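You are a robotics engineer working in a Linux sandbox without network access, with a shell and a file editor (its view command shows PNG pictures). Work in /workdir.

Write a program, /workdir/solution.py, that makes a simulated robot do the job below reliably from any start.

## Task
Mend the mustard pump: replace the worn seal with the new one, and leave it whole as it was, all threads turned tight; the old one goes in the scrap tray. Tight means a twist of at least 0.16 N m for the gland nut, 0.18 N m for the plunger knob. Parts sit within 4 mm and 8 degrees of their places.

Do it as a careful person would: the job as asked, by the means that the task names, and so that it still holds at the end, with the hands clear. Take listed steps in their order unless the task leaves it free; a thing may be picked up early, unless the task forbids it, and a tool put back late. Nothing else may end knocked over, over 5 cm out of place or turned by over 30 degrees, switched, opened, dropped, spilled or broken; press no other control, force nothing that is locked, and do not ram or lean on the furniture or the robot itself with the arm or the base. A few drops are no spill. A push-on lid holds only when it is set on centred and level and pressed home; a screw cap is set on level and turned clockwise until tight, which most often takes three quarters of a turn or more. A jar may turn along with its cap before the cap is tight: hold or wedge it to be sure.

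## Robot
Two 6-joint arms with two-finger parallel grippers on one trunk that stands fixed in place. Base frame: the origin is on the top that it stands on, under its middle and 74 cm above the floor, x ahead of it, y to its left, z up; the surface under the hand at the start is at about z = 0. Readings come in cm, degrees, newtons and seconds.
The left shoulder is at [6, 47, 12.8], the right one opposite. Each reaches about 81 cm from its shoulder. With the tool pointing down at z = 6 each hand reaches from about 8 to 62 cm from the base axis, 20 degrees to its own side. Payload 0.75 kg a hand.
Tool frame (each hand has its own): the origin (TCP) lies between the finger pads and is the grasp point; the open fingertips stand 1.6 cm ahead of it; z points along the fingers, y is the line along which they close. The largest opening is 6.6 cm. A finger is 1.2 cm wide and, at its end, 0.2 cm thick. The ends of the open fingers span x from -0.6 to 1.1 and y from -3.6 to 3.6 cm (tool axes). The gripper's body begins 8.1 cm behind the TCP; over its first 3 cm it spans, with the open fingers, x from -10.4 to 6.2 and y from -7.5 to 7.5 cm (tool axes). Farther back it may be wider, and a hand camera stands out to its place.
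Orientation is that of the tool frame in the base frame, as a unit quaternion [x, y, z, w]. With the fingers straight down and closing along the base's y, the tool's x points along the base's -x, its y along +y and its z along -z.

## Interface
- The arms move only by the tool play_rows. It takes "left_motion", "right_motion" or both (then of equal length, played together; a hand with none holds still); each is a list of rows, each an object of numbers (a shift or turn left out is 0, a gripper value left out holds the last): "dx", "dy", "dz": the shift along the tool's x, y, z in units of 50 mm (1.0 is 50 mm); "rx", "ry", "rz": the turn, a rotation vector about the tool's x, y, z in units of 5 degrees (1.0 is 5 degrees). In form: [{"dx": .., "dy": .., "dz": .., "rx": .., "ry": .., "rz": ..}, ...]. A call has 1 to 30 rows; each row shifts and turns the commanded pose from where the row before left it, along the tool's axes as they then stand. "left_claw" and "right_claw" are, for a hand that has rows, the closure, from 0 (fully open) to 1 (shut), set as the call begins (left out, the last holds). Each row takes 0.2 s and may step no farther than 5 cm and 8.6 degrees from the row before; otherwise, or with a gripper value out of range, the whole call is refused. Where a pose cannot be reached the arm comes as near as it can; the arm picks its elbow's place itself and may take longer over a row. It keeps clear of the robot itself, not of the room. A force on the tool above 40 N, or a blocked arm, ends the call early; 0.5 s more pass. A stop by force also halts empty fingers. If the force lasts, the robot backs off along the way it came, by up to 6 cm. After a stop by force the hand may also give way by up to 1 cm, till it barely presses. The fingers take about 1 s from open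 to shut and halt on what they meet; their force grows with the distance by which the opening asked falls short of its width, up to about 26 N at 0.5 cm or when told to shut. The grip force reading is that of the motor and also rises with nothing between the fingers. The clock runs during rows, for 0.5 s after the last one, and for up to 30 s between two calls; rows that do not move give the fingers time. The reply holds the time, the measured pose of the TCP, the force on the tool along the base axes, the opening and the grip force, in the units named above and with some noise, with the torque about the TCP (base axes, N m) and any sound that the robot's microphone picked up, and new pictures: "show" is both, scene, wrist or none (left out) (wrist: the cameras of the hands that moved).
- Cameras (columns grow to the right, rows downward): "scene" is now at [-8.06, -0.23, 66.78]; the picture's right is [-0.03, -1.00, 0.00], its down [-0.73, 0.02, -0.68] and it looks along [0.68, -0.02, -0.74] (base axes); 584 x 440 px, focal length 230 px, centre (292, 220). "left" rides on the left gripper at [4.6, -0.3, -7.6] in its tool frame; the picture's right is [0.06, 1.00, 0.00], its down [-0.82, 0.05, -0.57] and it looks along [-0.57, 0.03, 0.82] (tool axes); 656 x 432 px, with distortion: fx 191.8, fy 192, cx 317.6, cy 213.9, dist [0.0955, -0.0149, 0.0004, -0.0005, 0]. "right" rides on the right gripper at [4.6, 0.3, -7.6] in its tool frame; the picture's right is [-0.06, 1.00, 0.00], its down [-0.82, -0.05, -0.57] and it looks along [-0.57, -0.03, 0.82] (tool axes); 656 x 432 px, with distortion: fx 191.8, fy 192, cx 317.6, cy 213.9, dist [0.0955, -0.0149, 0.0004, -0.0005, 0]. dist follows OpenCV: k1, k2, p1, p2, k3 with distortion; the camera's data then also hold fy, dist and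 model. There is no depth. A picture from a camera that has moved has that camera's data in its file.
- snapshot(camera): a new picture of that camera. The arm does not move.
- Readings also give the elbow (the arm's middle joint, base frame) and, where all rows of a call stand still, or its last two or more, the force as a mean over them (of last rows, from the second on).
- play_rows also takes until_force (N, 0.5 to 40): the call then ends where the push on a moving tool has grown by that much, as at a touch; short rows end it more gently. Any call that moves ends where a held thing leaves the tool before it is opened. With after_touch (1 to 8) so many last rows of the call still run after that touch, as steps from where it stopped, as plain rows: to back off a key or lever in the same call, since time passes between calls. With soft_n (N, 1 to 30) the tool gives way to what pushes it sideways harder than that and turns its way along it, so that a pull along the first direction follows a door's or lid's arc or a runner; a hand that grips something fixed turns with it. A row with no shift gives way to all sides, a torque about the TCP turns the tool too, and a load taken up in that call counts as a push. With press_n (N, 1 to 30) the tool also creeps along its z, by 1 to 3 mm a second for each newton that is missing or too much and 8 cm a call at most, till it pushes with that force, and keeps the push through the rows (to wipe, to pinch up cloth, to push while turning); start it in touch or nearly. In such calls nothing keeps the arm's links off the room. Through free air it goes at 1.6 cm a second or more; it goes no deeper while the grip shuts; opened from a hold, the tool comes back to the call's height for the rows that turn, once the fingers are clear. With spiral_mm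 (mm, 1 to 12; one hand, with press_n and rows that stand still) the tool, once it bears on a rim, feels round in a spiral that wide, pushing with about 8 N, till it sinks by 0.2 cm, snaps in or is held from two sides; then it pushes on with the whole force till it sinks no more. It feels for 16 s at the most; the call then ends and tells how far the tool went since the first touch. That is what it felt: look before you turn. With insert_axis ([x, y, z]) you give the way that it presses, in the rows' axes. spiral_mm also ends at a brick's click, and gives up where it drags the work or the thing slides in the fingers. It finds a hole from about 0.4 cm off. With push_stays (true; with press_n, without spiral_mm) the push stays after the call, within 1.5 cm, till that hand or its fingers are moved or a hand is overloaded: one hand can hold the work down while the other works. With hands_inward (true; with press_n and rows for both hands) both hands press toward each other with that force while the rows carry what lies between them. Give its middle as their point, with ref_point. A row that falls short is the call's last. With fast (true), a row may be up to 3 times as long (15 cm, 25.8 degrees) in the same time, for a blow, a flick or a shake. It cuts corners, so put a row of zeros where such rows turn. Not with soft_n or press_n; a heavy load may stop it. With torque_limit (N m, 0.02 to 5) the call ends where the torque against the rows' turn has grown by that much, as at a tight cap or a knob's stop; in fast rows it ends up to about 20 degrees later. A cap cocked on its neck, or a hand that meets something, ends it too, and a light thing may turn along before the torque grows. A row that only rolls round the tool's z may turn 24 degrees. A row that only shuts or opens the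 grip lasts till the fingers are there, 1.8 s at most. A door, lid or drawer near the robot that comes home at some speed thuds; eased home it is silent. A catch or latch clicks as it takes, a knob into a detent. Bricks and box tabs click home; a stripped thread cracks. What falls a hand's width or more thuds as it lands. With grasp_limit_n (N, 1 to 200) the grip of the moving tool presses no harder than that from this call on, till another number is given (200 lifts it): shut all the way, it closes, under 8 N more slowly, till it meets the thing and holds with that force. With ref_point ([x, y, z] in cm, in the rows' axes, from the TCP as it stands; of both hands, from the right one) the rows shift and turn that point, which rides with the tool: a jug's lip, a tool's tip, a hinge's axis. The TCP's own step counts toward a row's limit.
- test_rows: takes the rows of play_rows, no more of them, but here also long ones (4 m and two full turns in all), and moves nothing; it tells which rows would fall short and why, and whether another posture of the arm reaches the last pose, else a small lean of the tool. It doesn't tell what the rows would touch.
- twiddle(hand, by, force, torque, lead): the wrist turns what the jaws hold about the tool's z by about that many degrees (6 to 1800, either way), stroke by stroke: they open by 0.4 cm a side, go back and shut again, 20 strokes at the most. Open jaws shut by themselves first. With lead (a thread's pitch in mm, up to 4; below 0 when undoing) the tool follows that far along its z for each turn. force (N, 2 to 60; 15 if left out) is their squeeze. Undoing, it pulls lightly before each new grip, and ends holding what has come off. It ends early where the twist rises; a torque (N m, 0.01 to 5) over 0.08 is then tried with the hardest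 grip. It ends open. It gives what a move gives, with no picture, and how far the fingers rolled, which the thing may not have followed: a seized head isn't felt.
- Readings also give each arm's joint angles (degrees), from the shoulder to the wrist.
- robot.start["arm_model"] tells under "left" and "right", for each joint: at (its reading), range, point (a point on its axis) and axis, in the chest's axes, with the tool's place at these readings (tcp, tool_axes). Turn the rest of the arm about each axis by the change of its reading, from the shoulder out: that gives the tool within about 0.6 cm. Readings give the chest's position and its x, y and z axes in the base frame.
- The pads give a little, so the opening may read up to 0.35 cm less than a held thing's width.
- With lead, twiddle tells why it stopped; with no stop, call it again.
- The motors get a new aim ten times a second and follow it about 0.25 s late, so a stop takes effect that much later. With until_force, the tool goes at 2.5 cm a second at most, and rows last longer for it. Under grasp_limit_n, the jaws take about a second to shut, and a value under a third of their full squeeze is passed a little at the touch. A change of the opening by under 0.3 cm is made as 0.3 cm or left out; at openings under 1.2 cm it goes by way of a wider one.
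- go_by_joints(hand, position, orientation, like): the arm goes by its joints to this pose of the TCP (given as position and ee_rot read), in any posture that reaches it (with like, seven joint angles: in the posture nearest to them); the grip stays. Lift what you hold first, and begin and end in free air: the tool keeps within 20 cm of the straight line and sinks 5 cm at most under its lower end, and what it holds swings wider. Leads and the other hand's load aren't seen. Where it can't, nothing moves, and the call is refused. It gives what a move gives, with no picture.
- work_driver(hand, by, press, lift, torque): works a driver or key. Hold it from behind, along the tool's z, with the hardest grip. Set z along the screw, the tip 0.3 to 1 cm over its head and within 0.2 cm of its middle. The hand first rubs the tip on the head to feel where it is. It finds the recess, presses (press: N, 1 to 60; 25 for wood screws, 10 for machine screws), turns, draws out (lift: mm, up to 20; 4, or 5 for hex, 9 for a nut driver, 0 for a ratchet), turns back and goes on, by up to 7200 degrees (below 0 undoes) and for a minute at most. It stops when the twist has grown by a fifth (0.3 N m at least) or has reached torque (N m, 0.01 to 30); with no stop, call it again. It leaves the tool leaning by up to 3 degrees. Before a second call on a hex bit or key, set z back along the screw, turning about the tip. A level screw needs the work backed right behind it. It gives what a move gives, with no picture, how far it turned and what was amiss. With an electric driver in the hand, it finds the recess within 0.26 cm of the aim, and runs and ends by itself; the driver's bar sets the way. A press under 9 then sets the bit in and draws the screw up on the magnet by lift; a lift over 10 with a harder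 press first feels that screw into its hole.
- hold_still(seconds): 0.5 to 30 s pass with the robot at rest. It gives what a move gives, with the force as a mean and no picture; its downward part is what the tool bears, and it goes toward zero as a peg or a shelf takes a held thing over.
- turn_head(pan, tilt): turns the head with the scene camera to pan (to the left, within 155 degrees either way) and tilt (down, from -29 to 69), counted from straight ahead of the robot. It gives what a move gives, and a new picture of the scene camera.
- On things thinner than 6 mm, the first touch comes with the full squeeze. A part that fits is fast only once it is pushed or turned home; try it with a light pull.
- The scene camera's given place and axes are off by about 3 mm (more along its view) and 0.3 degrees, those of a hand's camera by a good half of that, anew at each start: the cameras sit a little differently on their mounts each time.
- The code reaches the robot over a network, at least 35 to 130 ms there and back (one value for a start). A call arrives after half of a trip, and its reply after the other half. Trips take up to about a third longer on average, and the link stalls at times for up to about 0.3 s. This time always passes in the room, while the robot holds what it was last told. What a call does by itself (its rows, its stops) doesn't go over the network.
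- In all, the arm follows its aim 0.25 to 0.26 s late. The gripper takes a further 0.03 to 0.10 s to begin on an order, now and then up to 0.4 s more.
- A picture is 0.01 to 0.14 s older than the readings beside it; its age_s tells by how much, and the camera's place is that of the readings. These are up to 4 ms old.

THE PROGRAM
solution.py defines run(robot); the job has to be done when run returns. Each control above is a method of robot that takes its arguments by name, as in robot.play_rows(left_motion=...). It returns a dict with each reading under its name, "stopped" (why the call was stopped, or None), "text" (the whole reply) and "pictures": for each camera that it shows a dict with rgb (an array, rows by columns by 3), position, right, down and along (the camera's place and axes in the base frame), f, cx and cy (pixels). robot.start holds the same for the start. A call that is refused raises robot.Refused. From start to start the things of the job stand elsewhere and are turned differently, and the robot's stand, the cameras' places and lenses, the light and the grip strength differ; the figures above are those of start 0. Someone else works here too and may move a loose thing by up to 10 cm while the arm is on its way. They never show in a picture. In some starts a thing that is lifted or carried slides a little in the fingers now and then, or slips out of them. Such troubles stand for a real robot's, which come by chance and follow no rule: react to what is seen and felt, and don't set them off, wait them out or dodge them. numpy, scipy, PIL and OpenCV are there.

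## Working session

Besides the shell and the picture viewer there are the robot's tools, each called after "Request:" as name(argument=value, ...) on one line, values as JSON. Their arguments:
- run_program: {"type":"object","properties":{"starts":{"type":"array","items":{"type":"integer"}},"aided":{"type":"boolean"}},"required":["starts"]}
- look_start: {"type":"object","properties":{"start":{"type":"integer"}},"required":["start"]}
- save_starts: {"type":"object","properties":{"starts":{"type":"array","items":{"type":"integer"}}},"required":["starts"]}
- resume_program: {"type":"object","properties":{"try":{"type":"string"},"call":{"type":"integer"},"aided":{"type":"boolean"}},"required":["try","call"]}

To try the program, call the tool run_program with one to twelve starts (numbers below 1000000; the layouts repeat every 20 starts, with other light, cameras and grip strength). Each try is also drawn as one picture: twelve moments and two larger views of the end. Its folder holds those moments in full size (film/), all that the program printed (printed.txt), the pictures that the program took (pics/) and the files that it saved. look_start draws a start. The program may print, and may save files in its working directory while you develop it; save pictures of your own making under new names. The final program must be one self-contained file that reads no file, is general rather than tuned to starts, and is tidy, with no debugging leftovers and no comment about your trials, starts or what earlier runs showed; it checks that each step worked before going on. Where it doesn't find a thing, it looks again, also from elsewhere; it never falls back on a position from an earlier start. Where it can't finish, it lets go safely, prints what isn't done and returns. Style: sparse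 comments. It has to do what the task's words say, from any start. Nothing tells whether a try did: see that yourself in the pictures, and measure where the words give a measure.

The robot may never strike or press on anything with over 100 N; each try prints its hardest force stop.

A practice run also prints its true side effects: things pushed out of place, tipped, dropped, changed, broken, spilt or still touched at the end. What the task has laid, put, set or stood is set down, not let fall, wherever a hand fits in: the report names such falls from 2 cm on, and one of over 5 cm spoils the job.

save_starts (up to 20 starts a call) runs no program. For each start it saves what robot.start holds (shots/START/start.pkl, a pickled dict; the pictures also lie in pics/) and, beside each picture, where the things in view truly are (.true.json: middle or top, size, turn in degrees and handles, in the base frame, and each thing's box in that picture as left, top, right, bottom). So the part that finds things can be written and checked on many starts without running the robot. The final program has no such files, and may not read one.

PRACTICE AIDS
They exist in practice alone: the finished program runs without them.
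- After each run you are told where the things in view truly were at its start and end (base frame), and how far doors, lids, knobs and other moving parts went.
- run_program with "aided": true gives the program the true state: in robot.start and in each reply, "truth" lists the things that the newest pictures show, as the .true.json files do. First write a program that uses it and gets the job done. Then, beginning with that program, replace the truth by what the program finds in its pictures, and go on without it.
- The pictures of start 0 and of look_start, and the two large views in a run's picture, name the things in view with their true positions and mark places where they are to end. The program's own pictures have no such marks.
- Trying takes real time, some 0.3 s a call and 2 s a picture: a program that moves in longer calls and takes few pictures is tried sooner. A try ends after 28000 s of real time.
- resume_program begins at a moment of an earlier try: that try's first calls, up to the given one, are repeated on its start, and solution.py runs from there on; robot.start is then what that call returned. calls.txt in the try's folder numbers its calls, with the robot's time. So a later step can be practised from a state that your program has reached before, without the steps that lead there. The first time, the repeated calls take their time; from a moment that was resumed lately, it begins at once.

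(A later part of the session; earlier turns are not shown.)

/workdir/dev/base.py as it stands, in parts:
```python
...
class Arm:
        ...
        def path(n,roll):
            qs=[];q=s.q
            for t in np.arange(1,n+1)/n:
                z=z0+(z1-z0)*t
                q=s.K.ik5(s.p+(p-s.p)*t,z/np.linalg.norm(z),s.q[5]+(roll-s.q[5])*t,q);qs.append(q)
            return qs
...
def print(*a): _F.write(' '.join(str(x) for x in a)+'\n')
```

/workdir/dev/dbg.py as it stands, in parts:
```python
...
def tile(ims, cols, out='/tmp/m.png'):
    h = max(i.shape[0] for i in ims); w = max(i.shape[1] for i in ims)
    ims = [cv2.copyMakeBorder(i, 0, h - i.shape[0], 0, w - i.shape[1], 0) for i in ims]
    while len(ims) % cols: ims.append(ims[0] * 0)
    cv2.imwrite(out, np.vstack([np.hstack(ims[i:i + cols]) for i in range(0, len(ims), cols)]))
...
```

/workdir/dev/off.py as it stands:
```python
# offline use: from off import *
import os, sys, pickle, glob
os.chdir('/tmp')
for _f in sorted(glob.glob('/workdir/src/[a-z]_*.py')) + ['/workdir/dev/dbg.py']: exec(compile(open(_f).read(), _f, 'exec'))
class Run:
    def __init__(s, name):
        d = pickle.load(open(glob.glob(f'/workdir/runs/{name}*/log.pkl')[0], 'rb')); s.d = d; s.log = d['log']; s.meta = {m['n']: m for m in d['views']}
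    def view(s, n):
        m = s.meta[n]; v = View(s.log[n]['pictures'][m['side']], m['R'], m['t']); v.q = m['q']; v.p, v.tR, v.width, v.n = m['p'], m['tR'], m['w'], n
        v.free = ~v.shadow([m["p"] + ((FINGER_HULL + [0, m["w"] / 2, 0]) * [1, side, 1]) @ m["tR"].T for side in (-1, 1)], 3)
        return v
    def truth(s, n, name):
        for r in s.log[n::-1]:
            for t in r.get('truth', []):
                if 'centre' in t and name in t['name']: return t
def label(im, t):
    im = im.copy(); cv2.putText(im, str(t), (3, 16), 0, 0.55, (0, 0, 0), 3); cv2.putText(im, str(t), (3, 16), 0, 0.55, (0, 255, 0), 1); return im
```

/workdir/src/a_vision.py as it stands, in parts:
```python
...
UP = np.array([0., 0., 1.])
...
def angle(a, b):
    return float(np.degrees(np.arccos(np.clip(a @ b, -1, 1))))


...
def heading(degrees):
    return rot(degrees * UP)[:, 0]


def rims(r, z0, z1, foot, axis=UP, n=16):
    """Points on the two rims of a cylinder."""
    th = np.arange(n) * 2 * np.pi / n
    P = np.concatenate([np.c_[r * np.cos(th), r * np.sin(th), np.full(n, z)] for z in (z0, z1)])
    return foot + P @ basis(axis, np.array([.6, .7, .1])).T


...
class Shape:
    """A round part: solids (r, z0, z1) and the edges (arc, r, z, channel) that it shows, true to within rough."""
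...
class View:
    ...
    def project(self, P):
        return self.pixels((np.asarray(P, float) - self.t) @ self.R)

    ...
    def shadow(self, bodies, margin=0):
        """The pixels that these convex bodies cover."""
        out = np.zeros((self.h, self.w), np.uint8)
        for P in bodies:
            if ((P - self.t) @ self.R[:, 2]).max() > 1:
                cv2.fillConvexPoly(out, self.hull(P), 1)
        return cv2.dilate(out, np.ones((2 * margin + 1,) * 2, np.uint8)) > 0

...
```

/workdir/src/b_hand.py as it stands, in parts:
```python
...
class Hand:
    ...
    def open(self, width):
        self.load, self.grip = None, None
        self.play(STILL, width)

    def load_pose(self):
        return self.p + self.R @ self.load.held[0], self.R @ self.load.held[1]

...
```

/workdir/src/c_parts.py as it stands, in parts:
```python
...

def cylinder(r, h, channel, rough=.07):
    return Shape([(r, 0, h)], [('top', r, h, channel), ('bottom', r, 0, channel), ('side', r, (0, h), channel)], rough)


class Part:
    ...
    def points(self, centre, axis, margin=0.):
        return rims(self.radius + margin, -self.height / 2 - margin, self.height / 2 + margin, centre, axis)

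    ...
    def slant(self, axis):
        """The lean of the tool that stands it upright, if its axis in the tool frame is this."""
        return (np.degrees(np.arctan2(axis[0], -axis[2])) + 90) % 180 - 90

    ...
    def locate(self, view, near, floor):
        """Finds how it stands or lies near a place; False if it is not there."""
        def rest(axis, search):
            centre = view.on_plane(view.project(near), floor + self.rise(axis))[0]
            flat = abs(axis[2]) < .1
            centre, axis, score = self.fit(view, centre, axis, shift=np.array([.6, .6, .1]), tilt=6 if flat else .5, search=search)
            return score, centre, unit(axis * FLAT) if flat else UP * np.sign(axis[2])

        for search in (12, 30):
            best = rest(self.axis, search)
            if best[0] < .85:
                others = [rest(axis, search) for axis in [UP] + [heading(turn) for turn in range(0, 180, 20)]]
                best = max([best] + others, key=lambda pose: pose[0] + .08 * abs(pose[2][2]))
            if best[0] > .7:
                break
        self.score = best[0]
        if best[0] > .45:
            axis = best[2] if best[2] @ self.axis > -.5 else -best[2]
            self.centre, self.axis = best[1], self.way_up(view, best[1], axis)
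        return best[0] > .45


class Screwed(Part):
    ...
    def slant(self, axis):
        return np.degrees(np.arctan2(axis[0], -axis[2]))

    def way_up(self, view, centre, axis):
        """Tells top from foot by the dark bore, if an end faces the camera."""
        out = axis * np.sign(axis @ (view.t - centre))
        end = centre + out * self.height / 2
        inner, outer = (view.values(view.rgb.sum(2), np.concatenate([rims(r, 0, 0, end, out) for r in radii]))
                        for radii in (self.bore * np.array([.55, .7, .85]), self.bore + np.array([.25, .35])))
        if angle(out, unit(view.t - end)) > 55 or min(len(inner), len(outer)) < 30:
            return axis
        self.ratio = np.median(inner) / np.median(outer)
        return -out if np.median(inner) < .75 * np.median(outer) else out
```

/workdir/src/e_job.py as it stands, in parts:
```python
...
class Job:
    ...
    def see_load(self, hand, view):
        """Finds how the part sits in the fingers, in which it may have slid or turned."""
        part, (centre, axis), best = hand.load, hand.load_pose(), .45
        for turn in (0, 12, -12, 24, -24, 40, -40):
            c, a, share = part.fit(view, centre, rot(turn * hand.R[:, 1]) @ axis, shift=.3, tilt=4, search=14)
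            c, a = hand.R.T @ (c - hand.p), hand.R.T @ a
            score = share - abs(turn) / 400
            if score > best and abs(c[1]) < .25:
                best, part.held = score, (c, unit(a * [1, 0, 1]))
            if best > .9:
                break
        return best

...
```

```bash
cd /workdir && python - <<'E'
p='src/c_parts.py'; s=open(p).read()
i=s.index('KNOB = '); j=s.index('def cylinder')
s=s[:i]+'''KNOB = Shape([(2.05, 0, 1.48), (1.8, 1.48, 1.9)],
             [('top', 1.8, 1.9, 'yellow'), ('top', 2.05, 1.48, 'yellow'), ('bottom', 2.05, 0, 'yellow'),
              ('side', 2.05, (0, 1.48), 'yellow')], .07)


'''+s[j:]
s=s.replace("for axis in [UP] + [heading(turn) for turn in range(0, 180, 20)]]","for axis in [UP, -UP] + [heading(turn) for turn in range(0, 360, 24)]]")
open(p,'w').write(s)
E
python /tmp/l1.py | cut -c1-110 | grep -E 'knob|spring|143'
cat > /tmp/l2.py <<'E'
import sys; sys.path.insert(0,'/workdir/dev')
from off import *
import time
class Rb: start=pickle.load(open('/workdir/shots/0/start.pkl','rb'))
J=Job(Rb); H=J.hands[0]
P=dict(knob=J.knob,spring=J.spring,nut=J.nut,bush=J.bush,worn=J.worn,new=J.seal)
# slant at the grasp
cases={'023':[(81,'knob',0),(99,'spring',0),(163,'nut',0),(181,'bush',0),(197,'worn',0),(214,'new',0),(235,'new',0),(264,'bush',0),(289,'nut',0),(372,'spring',0),(396,'knob',0)],
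'026':[(11,'knob',-52),(51,'knob',-142),(75,'nut',38),(99,'nut',38)],
'027':[(11,'spring',-52),(36,'bush',38),(62,'nut',-52),(87,'nut',-142),(112,'knob',-52),(140,'spring',-52),(142,'spring',-52),(144,'spring',-52)]}
ims=[]
for run,cs in cases.items():
    r=Run(run)
    for n,name,sl in cs:
        v=r.view(n); p=P[name]; t=r.truth(n,name); H.p,H.R,H.load=v.p,v.tR,p
        a=np.array([np.sin(np.radians(sl)),0,-np.cos(np.radians(sl))])
        p.held=(np.array([.3 if sl else .0,0,p.hold-p.height/2 if sl==0 else .3]),a); t0=time.time()
        s=J.see_load(H,v); c,a=H.load_pose()
        print(run,n,name,'%.2f'%s,'held',p.held[0],'slant %.0f'%p.slant(p.held[1]),'tilt %.0f'%angle(a,UP),'true',t['tilt'],'err',c-(np.array(t['centre'])-[.5,.35,0]),'%.1fs'%(time.time()-t0))
        im=v.rgb.astype(np.uint8)[...,::-1].copy(); S=2; im=cv2.resize(im,None,fx=S,fy=S,interpolation=cv2.INTER_CUBIC)
        Q=(v.project(rims(p.radius,-p.height/2,p.height/2,c,a,40))+.5)*S
        cv2.polylines(im,[Q[:40].round().astype(np.int32)],True,(0,0,255)); cv2.polylines(im,[Q[40:].round().astype(np.int32)],True,(0,255,0))
        u,w=((v.project(c)+.5)*S).astype(int)
        ims.append(label(im[w-160:w+170,u-150:u+150],'%s %d %.2f'%(run,n,s)))
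    del r
tile(ims,6)
E
python /tmp/l2.py
```

```text
023 87 knob True 1.00 err [-0.02 -0.08 -0.09] [0. 0. 1.] true tilt 0 ratio 1.01 0.2s
023 105 spring True 0.89 err [ 0.07  0.22 -0.04] [0. 0. 1.] true tilt 0 ratio None 0.1s
023 365 spring True 0.76 err [ 0.05  0.15 -0.19] [0. 0. 1.] true tilt 0 ratio None 1.7s
023 387 knob True 0.96 err [-0.04 -0.09 -0.1 ] [0. 0. 1.] true tilt 0 ratio 0.97 0.2s
026 4 knob True 0.88 err [-0.19 -0.31 -0.11] [0. 0. 1.] true tilt 0 ratio None 0.2s
026 18 knob True 1.00 err [ 0.   -0.02 -0.02] [-0. -0. -1.] true tilt 180 ratio 0.23 1.7s
026 20 knob True 0.91 err [-0.05 -0.03  0.04] [-0. -0. -1.] true tilt 180 ratio 0.20 1.8s
026 22 knob True 0.98 err [ 0.04 -0.05  0.08] [-0. -0. -1.] true tilt 180 ratio 0.23 1.8s
026 24 knob True 0.96 err [ 0.06 -0.05  0.06] [-0. -0. -1.] true tilt 180 ratio 0.29 1.6s
026 26 knob True 1.00 err [ 0.1   0.07 -0.07] [-0. -0. -1.] true tilt 180 ratio 0.33 1.7s
026 29 knob True 0.98 err [ 0.24 -0.13  0.05] [-0. -0. -1.] true tilt 180 ratio 0.28 1.8s
026 41 knob True 0.95 err [-0.13 -0.13  0.11] [-0. -0. -1.] true tilt 180 ratio 0.19 1.7s
026 57 knob True 1.00 err [0.15 0.3  0.01] [ 0.48  0.88 -0.  ] true tilt 90 ratio 0.81 1.8s
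026 59 knob True 0.90 err [ 0.04  0.03 -0.08] [-0.48 -0.88 -0.  ] true tilt 90 ratio None 1.8s
026 61 knob True 0.94 err [ 0.1   0.03 -0.02] [-0.49 -0.87  0.  ] true tilt 90 ratio None 1.8s
026 63 knob True 0.90 err [ 0.12  0.03 -0.03] [-0.49 -0.87  0.  ] true tilt 90 ratio None 1.7s
026 65 knob True 0.88 err [ 0.09  0.08 -0.06] [-0.5  -0.87  0.  ] true tilt 90 ratio None 1.8s
026 118 spring True 0.81 err [ 0.55 -0.38 -0.  ] [0. 0. 1.] true tilt 0 ratio None 1.8s
026 143 spring True 0.68 err [ 0.59 -0.78 -0.92] [-0.05  1.   -0.  ] true tilt 0 ratio None 3.3s
026 186 spring True 0.89 err [ 0.1   0.29 -0.02] [0. 0. 1.] true tilt 0 ratio None 0.1s
026 143 bush True 1.00 err [-0.04  0.37  0.65] [-0.14  0.99  0.  ] true tilt 0 ratio None 1.4s
027 3 spring True 0.89 err [ 0.56 -0.46  0.02] [0. 0. 1.] true tilt 0 ratio None 1.5s
027 17 spring True 0.83 err [ 0.43 -0.06 -0.18] [ 1.   -0.01 -0.  ] true tilt 90 ratio None 1.3s
027 19 spring True 0.48 err [-0.05  0.06 -0.1 ] [ 1.   -0.06 -0.  ] true tilt 90 ratio None 3.0s
027 21 spring True 0.74 err [ 0.33  0.28 -0.15] [-0.99  0.14  0.  ] true tilt 90 ratio None 1.5s
027 23 spring True 0.54 err [ 0.03  0.11 -0.06] [-1.   0.1 -0. ] true tilt 90 ratio None 3.4s
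027 25 spring True 0.57 err [ 0.29  0.2  -0.03] [ 1.   -0.02  0.  ] true tilt 90 ratio None 3.4s
027 70 spring True 0.77 err [ 0.1   0.39 -0.06] [ 0.96 -0.29 -0.  ] true tilt 90 ratio None 1.7s
027 132 spring True 0.86 err [ 0.4   0.08 -0.15] [ 0.99  0.11 -0.  ] true tilt 90 ratio None 1.7s
027 150 spring False 0.00 err None [0. 0. 1.] true tilt 90 ratio None 3.1s
027 105 knob True 0.86 err [-0.18 -0.18 -0.05] [0. 0. 1.] true tilt 0 ratio None 0.1s
027 118 knob True 0.95 err [-1.62 -0.44  1.03] [ 1. -0.  0.] true tilt 0 ratio None 3.5s
027 120 knob True 0.78 err [-1.43 -0.47  1.04] [1. 0. 0.] true tilt 0 ratio None 3.6s
027 122 knob True 0.98 err [-1.51 -0.49  0.96] [ 1.   -0.01  0.  ] true tilt 0 ratio None 1.7s
027 124 knob True 0.91 err [-1.51 -0.42  0.92] [ 1.   -0.01 -0.  ] true tilt 0 ratio None 1.7s
027 126 knob True 0.90 err [-1.5  -0.34  0.95] [ 1.   -0.02  0.  ] true tilt 0 ratio None 1.6s
023 81 knob 0.91 held [0.21 0.01 0.1 ] slant 12 tilt 12 true 1 err [-0.17  0.02  0.04] 0.5s
023 99 spring 0.94 held [-0.01 -0.    1.05] slant 24 tilt 24 true 23 err [-0.03  0.16 -0.02] 0.4s
023 163 nut 1.00 held [0.2  0.02 0.35] slant -0 tilt 1 true 1 err [-0.01 -0.17  0.07] 0.1s
023 181 bush 1.00 held [-0.05  0.    1.39] slant 0 tilt 0 true 1 err [ 0.03  0.1  -0.03] 0.1s
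023 197 worn 1.00 held [-0.09  0.03  1.39] slant -1 tilt 2 true 1 err [ 0.18  0.07 -0.12] 0.1s
023 214 new 1.00 held [ 0.17 -0.04  2.11] slant 2 tilt 2 true 1 err [ 0.4   0.05 -0.3 ] 0.1s
023 235 new 1.00 held [0.29 0.03 1.46] slant 2 tilt 2 true 0 err [-0.03  0.3  -0.17] 0.1s
023 264 bush 0.93 held [0.27 0.03 1.21] slant 0 tilt 0 true 0 err [-0.01  0.23  0.12] 0.1s
023 289 nut 0.97 held [-0.04  0.02  0.57] slant 1 tilt 1 true 1 err [0.05 0.15 0.15] 0.1s
023 372 spring 0.90 held [-0.07 -0.07  0.48] slant 3 tilt 3 true 1 err [-0.    0.53 -0.41] 0.6s
023 396 knob 0.99 held [-0.07 -0.01  0.59] slant 5 tilt 6 true 1 err [0.05 0.1  0.15] 0.1s
026 11 knob 0.73 held [0.28 0.01 0.88] slant -50 tilt 70 true 72 err [ 0.13 -0.07  0.18] 0.7s
026 51 knob 1.00 held [0.48 0.01 0.76] slant -142 tilt 89 true 90 err [ 0.12 -0.18  0.  ] 0.1s
026 75 nut 1.00 held [ 0.52 -0.    0.79] slant 39 tilt 91 true 90 err [ 0.03 -0.36  0.04] 0.1s
026 99 nut 1.00 held [-0.02  0.05  0.69] slant 39 tilt 2 true 2 err [ 0.02 -0.24  0.06] 0.1s
027 11 spring 0.97 held [-0.41  0.01  0.74] slant -55 tilt 93 true 90 err [ 0.17  0.08 -0.28] 0.2s
027 36 bush 0.45 held [0.3 0.  0.3] slant 38 tilt 91 true 91 err [-0.04  0.48  0.83] 0.5s
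027 62 nut 0.97 held [-0.01  0.02  0.55] slant -53 tilt 92 true 91 err [0.28 0.19 0.2 ] 0.1s
027 87 nut 1.00 held [0.31 0.01 0.64] slant -143 tilt 177 true 177 err [0.26 0.1  0.23] 0.1s
027 112 knob 0.76 held [0.36 0.02 0.93] slant -50 tilt 88 true 0 err [-1.25 -1.56  4.95] 0.7s
027 140 spring 0.86 held [0.31 0.04 1.3 ] slant -46 tilt 8 true 90 err [29.49  5.58  4.23] 0.7s
027 142 spring 0.64 held [ 0.44 -0.12  0.47] slant -52 tilt 8 true 90 err [29.99  6.34  5.  ] 0.7s
027 144 spring 0.88 held [0.25 0.09 1.28] slant -52 tilt 0 true 90 err [29.93  6.24  5.02] 0.7s
```

View /tmp/m.png

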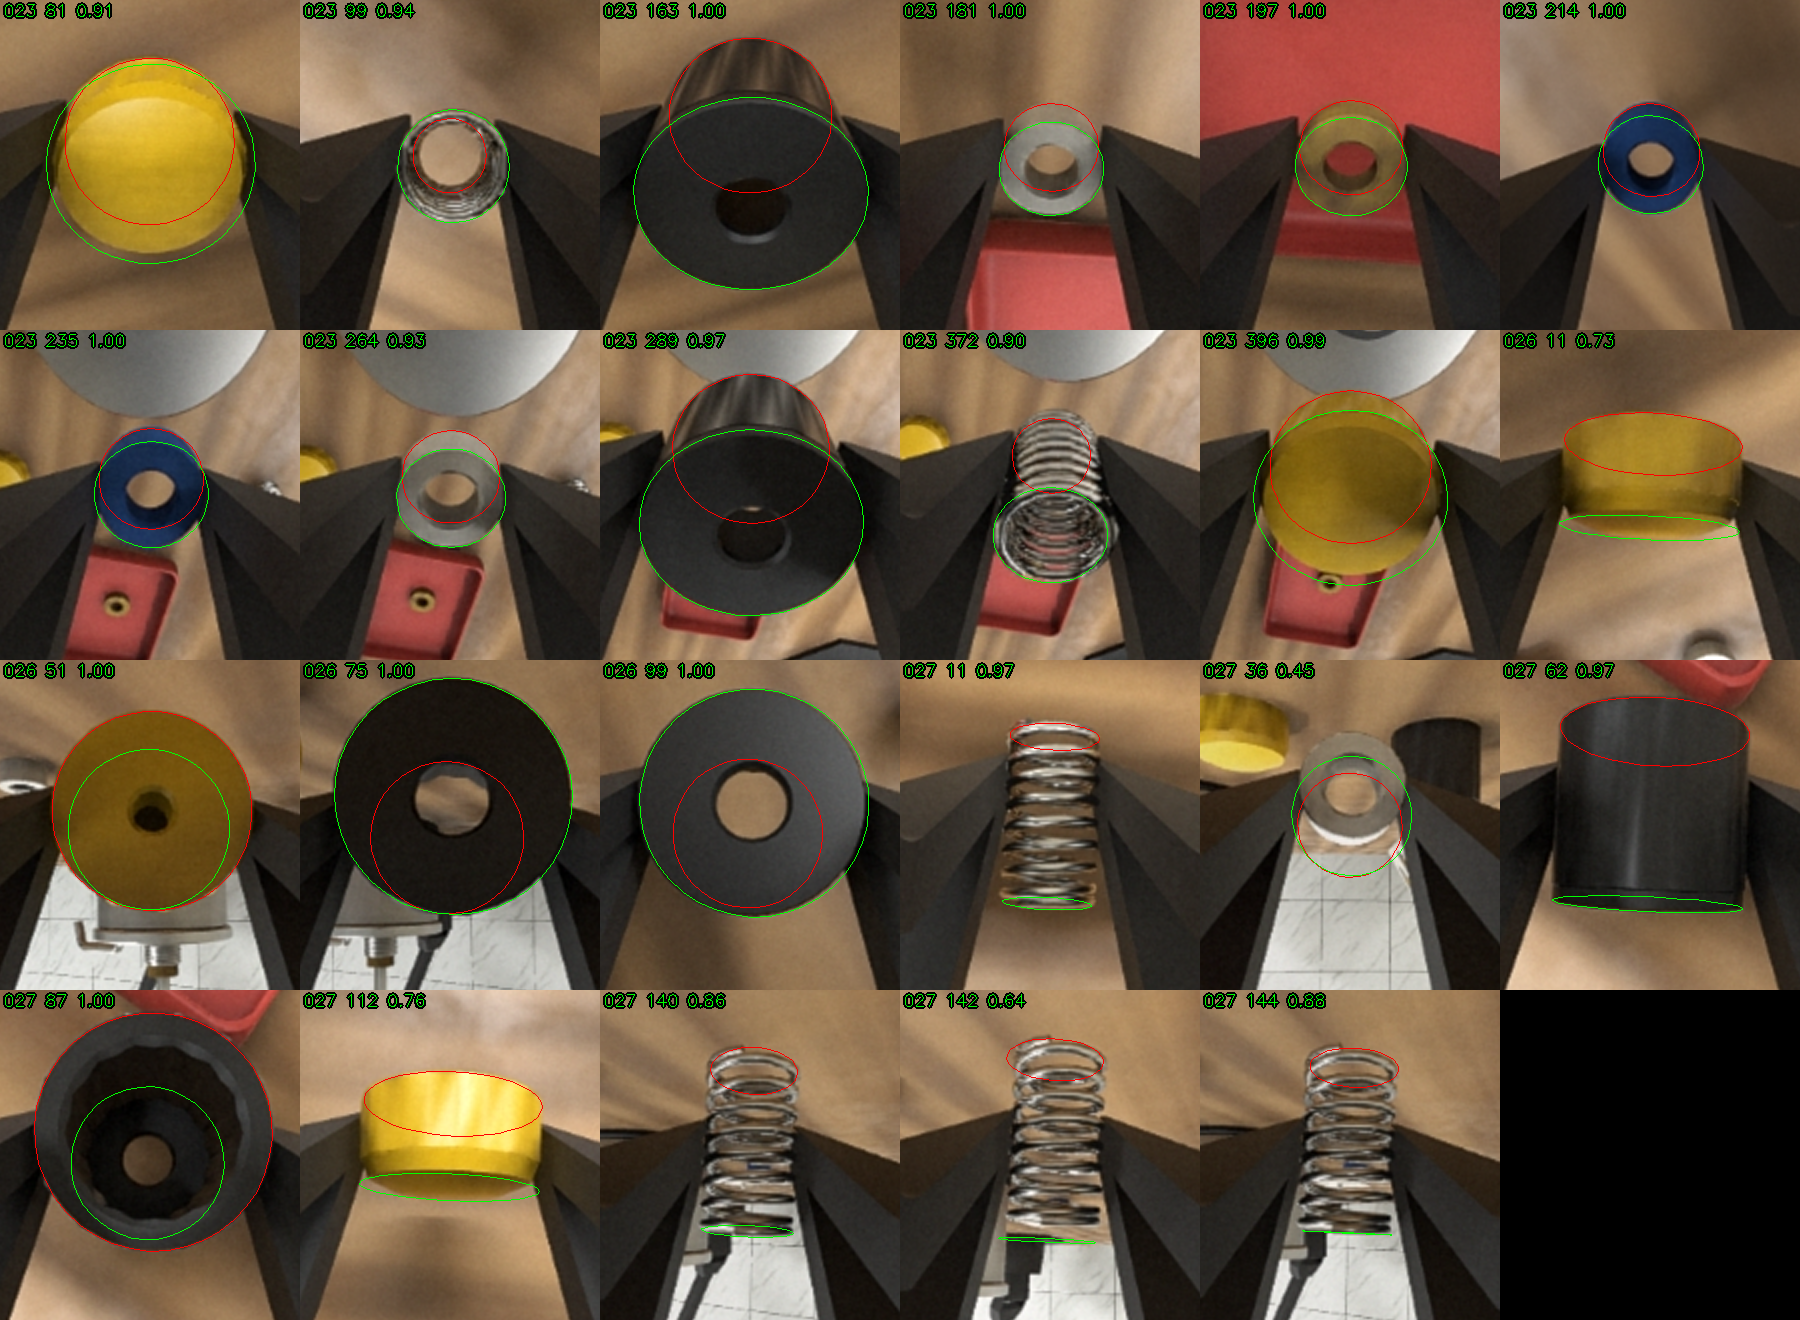

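```bash
cd /workdir && python - <<'E'
p='src/c_parts.py'; s=open(p).read()
s=s.replace('''        self.ratio = np.median(inner) / np.median(outer)
        return -out if np.median(inner) < .75 * np.median(outer) else out''','''        self.ratio = np.percentile(inner, 25) / np.median(outer)
        return -out if np.percentile(inner, 25) < .7 * np.median(outer) else out''')
open(p,'w').write(s)
E
cat > /tmp/k3.py <<'E'
import sys; sys.path.insert(0,'/workdir/dev')
from off import *
ims=[]
for run,ns in (('023',(81,396,87,387)),('026',(11,4,20)),('027',(112,120))):
    r=Run(run)
    for n in ns:
        v=r.view(n); rr,g,b=cv2.split(cv2.GaussianBlur(v.rgb,(0,0),.6))
        cs=[(np.minimum(rr,g)-b)/10*15, (np.log(g+8)-np.log(b+8))*120, (np.log(g+8)-np.log(b+8)-(np.log(rr+8)-np.log(g+8)))*150+30]
        ims.append(label(np.hstack([v.rgb.astype(np.uint8)[100:260,240:400,::-1]]+[cv2.cvtColor(np.clip(c,0,255).astype(np.uint8)[100:260,240:400],8) for c in cs]),n))
tile([cv2.resize(i,None,fx=1.4,fy=1.4) for i in ims],2)
E
python /tmp/k3.py
```

```text
(no output)
```

View /tmp/m.png

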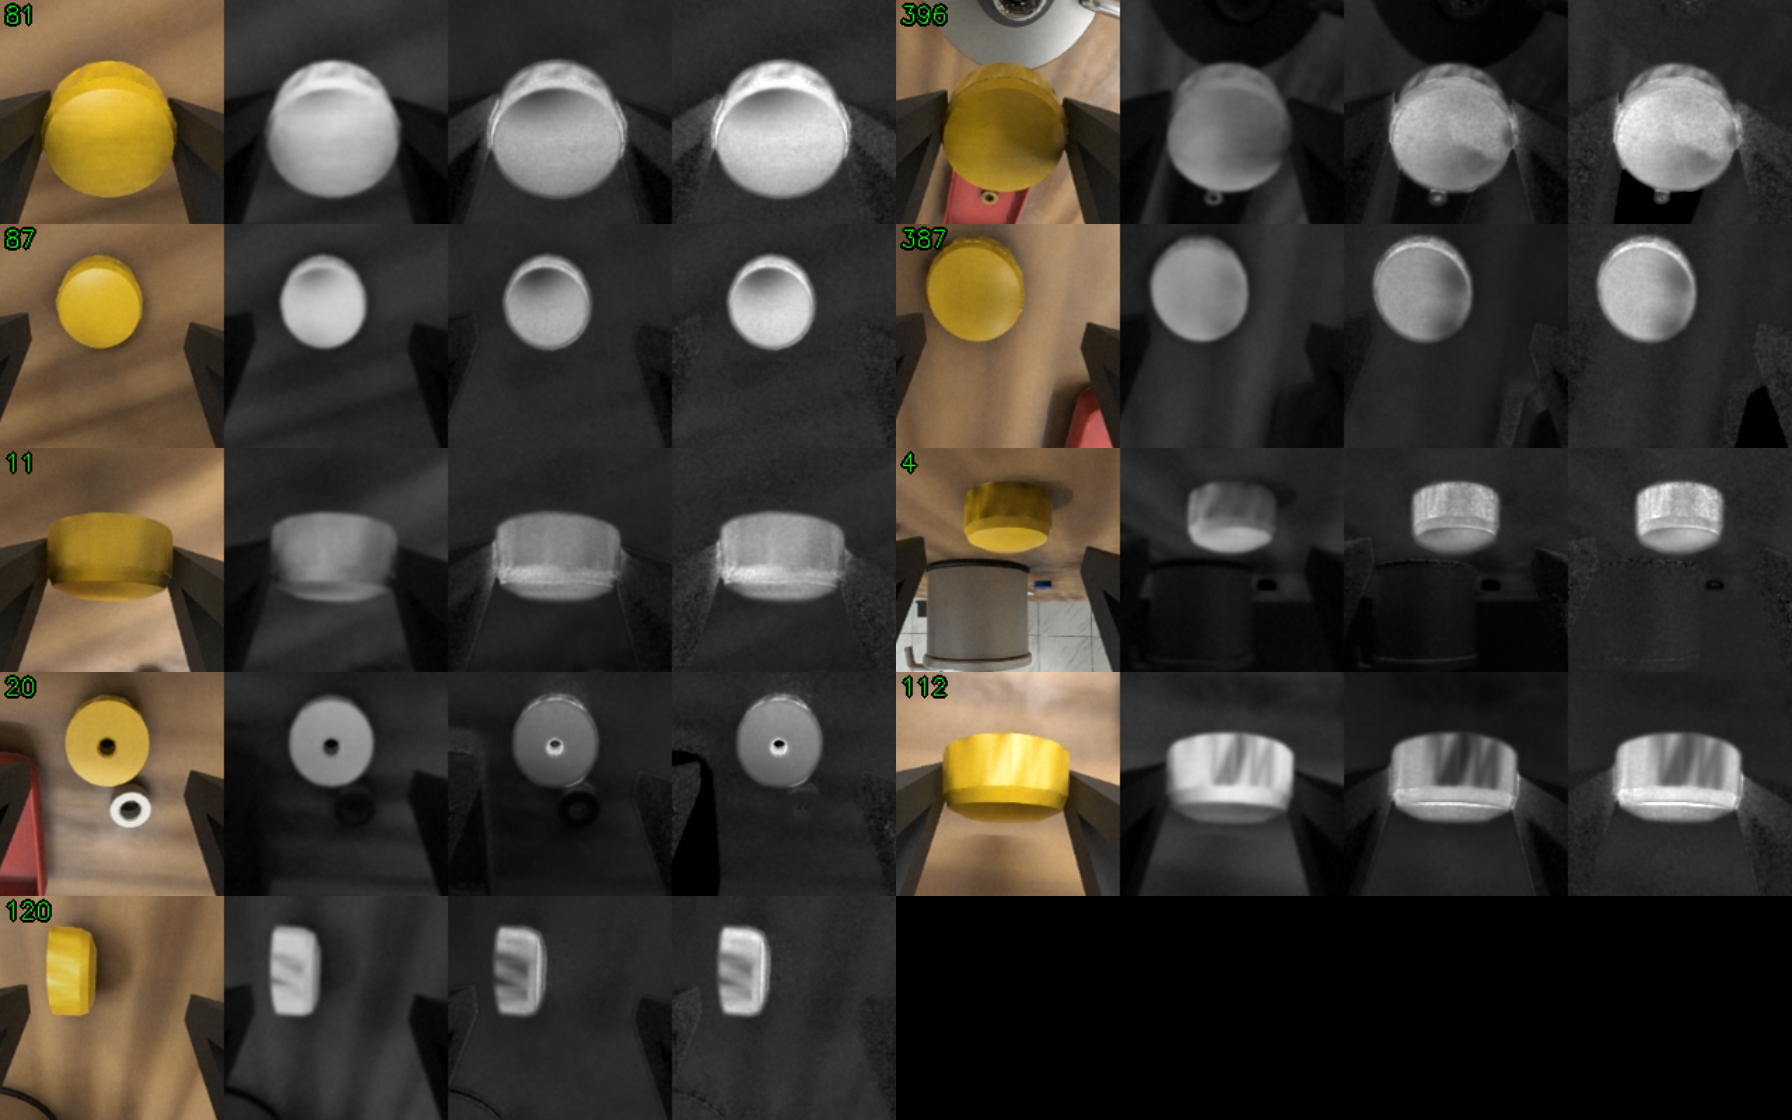

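```bash
cd /workdir && python - <<'E'
p='src/e_job.py'; s=open(p).read()
s=s.replace('''        part, (centre, axis), best = hand.load, hand.load_pose(), .45
''','''        part, (centre, axis), best = hand.load, hand.load_pose(), .4
        if part is not self.nut:  # black on black has no outline
            view.free = view.free | view.shadow([part.points(centre, axis, .3)])
''')
open(p,'w').write(s)
E
python /tmp/l2.py;  python /tmp/l1.py | cut -c1-110 | grep -v None
python - <<'E'
import sys; sys.path.insert(0,'/workdir/dev')
from off import *
r=Run('023')
for n,name in [(81,'knob'),(99,'spring'),(163,'nut'),(181,'bush'),(197,'worn'),(214,'new'),(235,'new'),(264,'bush'),(289,'nut'),(372,'spring'),(396,'knob')]:
    m=r.meta[n]; print(n,name,m['tR'].T@(np.array(r.truth(n,name)['centre'])-[.5,.35,0]-m['p']))
E
```

```text
023 81 knob 0.72 held [-0.52  0.05  0.51] slant -15 tilt 15 true 1 err [ 0.48 -0.3  -0.37] 0.8s
023 99 spring 0.73 held [0.11 0.02 1.  ] slant 22 tilt 22 true 23 err [0.08 0.2  0.03] 0.7s
023 163 nut 1.00 held [0.2  0.02 0.35] slant -0 tilt 1 true 1 err [-0.01 -0.17  0.07] 0.1s
023 181 bush 0.90 held [-0.07  0.    1.44] slant -1 tilt 1 true 1 err [ 0.03  0.13 -0.07] 0.6s
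023 197 worn 0.91 held [-0.06  0.04  1.28] slant -7 tilt 7 true 1 err [ 0.15  0.08 -0.01] 0.2s
023 214 new 0.80 held [0.16 0.01 2.17] slant 9 tilt 9 true 1 err [ 0.44  0.02 -0.36] 0.6s
023 235 new 0.81 held [0.16 0.04 1.81] slant 1 tilt 1 true 0 err [-0.07  0.43 -0.52] 0.6s
023 264 bush 0.94 held [0.26 0.03 1.23] slant -1 tilt 1 true 0 err [-0.01  0.24  0.1 ] 0.1s
023 289 nut 0.97 held [-0.04  0.02  0.57] slant 1 tilt 1 true 1 err [0.05 0.15 0.15] 0.1s
023 372 spring 0.82 held [ 0.26 -0.01  0.03] slant 9 tilt 9 true 1 err [0.   0.19 0.04] 0.8s
023 396 knob 0.87 held [-0.13  0.    0.63] slant 1 tilt 1 true 1 err [0.03 0.16 0.11] 0.8s
026 11 knob 0.62 held [0.29 0.01 0.86] slant -50 tilt 70 true 72 err [ 0.13 -0.08  0.19] 0.8s
026 51 knob 1.00 held [0.49 0.01 0.73] slant -141 tilt 89 true 90 err [ 0.13 -0.15  0.02] 0.1s
026 75 nut 1.00 held [ 0.52 -0.    0.79] slant 39 tilt 91 true 90 err [ 0.03 -0.36  0.04] 0.1s
026 99 nut 1.00 held [-0.02  0.05  0.69] slant 39 tilt 2 true 2 err [ 0.02 -0.24  0.06] 0.1s
027 11 spring 0.95 held [-0.42  0.04  0.7 ] slant -52 tilt 90 true 90 err [ 0.14  0.06 -0.26] 0.1s
027 36 bush 0.40 held [0.3 0.  0.3] slant 38 tilt 91 true 91 err [-0.04  0.48  0.83] 0.6s
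027 62 nut 0.97 held [-0.01  0.02  0.55] slant -53 tilt 92 true 91 err [0.28 0.19 0.2 ] 0.1s
027 87 nut 1.00 held [0.31 0.01 0.64] slant -143 tilt 177 true 177 err [0.26 0.1  0.23] 0.1s
027 112 knob 0.72 held [0.37 0.02 0.92] slant -50 tilt 88 true 0 err [-1.24 -1.56  4.97] 0.7s
027 140 spring 0.90 held [0.26 0.04 1.27] slant -51 tilt 3 true 90 err [29.48  5.58  4.29] 0.2s
027 142 spring 0.71 held [ 0.38 -0.01  0.7 ] slant -60 tilt 16 true 90 err [29.98  6.11  4.88] 0.9s
027 144 spring 0.92 held [0.27 0.03 1.31] slant -50 tilt 2 true 90 err [29.88  6.25  4.99] 0.4s
023 87 knob True 1.00 err [-0.02 -0.08 -0.09] [0. 0. 1.] true tilt 0 ratio 1.00 0.2s
023 172 nut True 0.99 err [-0.01 -0.12  0.1 ] [0. 0. 1.] true tilt 0 ratio 1.00 0.2s
023 280 nut True 0.78 err [ 0.06 -0.18  0.15] [0. 0. 1.] true tilt 0 ratio 0.90 1.2s
023 387 knob True 0.96 err [-0.04 -0.09 -0.1 ] [0. 0. 1.] true tilt 0 ratio 0.96 0.1s
026 18 knob True 1.00 err [ 0.   -0.02 -0.02] [-0. -0. -1.] true tilt 180 ratio 0.05 1.7s
026 20 knob True 0.91 err [-0.05 -0.03  0.04] [-0. -0. -1.] true tilt 180 ratio 0.04 1.4s
026 22 knob True 0.98 err [ 0.04 -0.05  0.08] [-0. -0. -1.] true tilt 180 ratio 0.08 1.6s
026 24 knob True 0.96 err [ 0.06 -0.05  0.06] [-0. -0. -1.] true tilt 180 ratio 0.11 1.4s
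026 26 knob True 1.00 err [ 0.1   0.07 -0.07] [-0. -0. -1.] true tilt 180 ratio 0.11 1.8s
026 29 knob True 0.98 err [ 0.24 -0.13  0.05] [-0. -0. -1.] true tilt 180 ratio 0.20 1.8s
026 41 knob True 0.95 err [-0.13 -0.13  0.11] [-0. -0. -1.] true tilt 180 ratio 0.12 1.5s
026 57 knob True 1.00 err [0.15 0.3  0.01] [-0.48 -0.88  0.  ] true tilt 90 ratio 0.29 1.4s
026 67 nut True 0.89 err [-0.02 -0.15  0.12] [0. 0. 1.] true tilt 0 ratio 0.94 0.2s
026 81 nut True 0.93 err [-0.05 -0.36  0.06] [ 0.47  0.88 -0.  ] true tilt 90 ratio 0.98 1.6s
026 92 nut True 0.76 err [-0.05 -0.4   0.  ] [ 0.46  0.89 -0.  ] true tilt 90 ratio 0.91 1.6s
026 105 nut True 0.83 err [ 0.02 -0.19  0.09] [0. 0. 1.] true tilt 0 ratio 0.93 1.5s
026 108 nut True 0.85 err [ 0.13 -0.19  0.14] [0. 0. 1.] true tilt 0 ratio 0.91 1.6s
026 114 nut True 1.00 err [ 0.08 -0.18  0.05] [0. 0. 1.] true tilt 0 ratio 0.98 0.1s
027 80 nut True 0.91 err [-0.07  0.19  0.08] [-0.86 -0.51  0.  ] true tilt 90 ratio 0.27 1.7s
027 94 nut True 0.46 err [-0.03 -0.22  0.03] [-0. -0. -1.] true tilt 180 ratio 0.14 3.6s
027 96 nut True 0.76 err [0.17 0.23 0.1 ] [-0. -0. -1.] true tilt 180 ratio 0.09 1.7s
027 98 nut True 0.95 err [0.15 0.25 0.14] [-0. -0. -1.] true tilt 180 ratio 0.20 0.1s
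027 102 nut True 0.72 err [0.15 0.29 0.07] [-0. -0. -1.] true tilt 180 ratio 0.10 1.6s
027 152 nut True 0.95 err [0.14 0.24 0.19] [-0. -0. -1.] true tilt 180 ratio 0.04 0.1s
81 knob [0.05 0.08 0.14]
99 spring [-0.06  0.15  1.04]
163 nut [0.27 0.18 0.42]
181 bush [0.05 0.04 1.37]
197 worn [ 0.09 -0.04  1.27]
214 new [-0.08 -0.35  1.81]
235 new [0.59 0.05 1.29]
264 bush [0.5  0.06 1.33]
289 nut [0.1  0.1  0.72]
372 spring [0.44 0.02 0.07]
396 knob [0.02 0.06 0.74]
```

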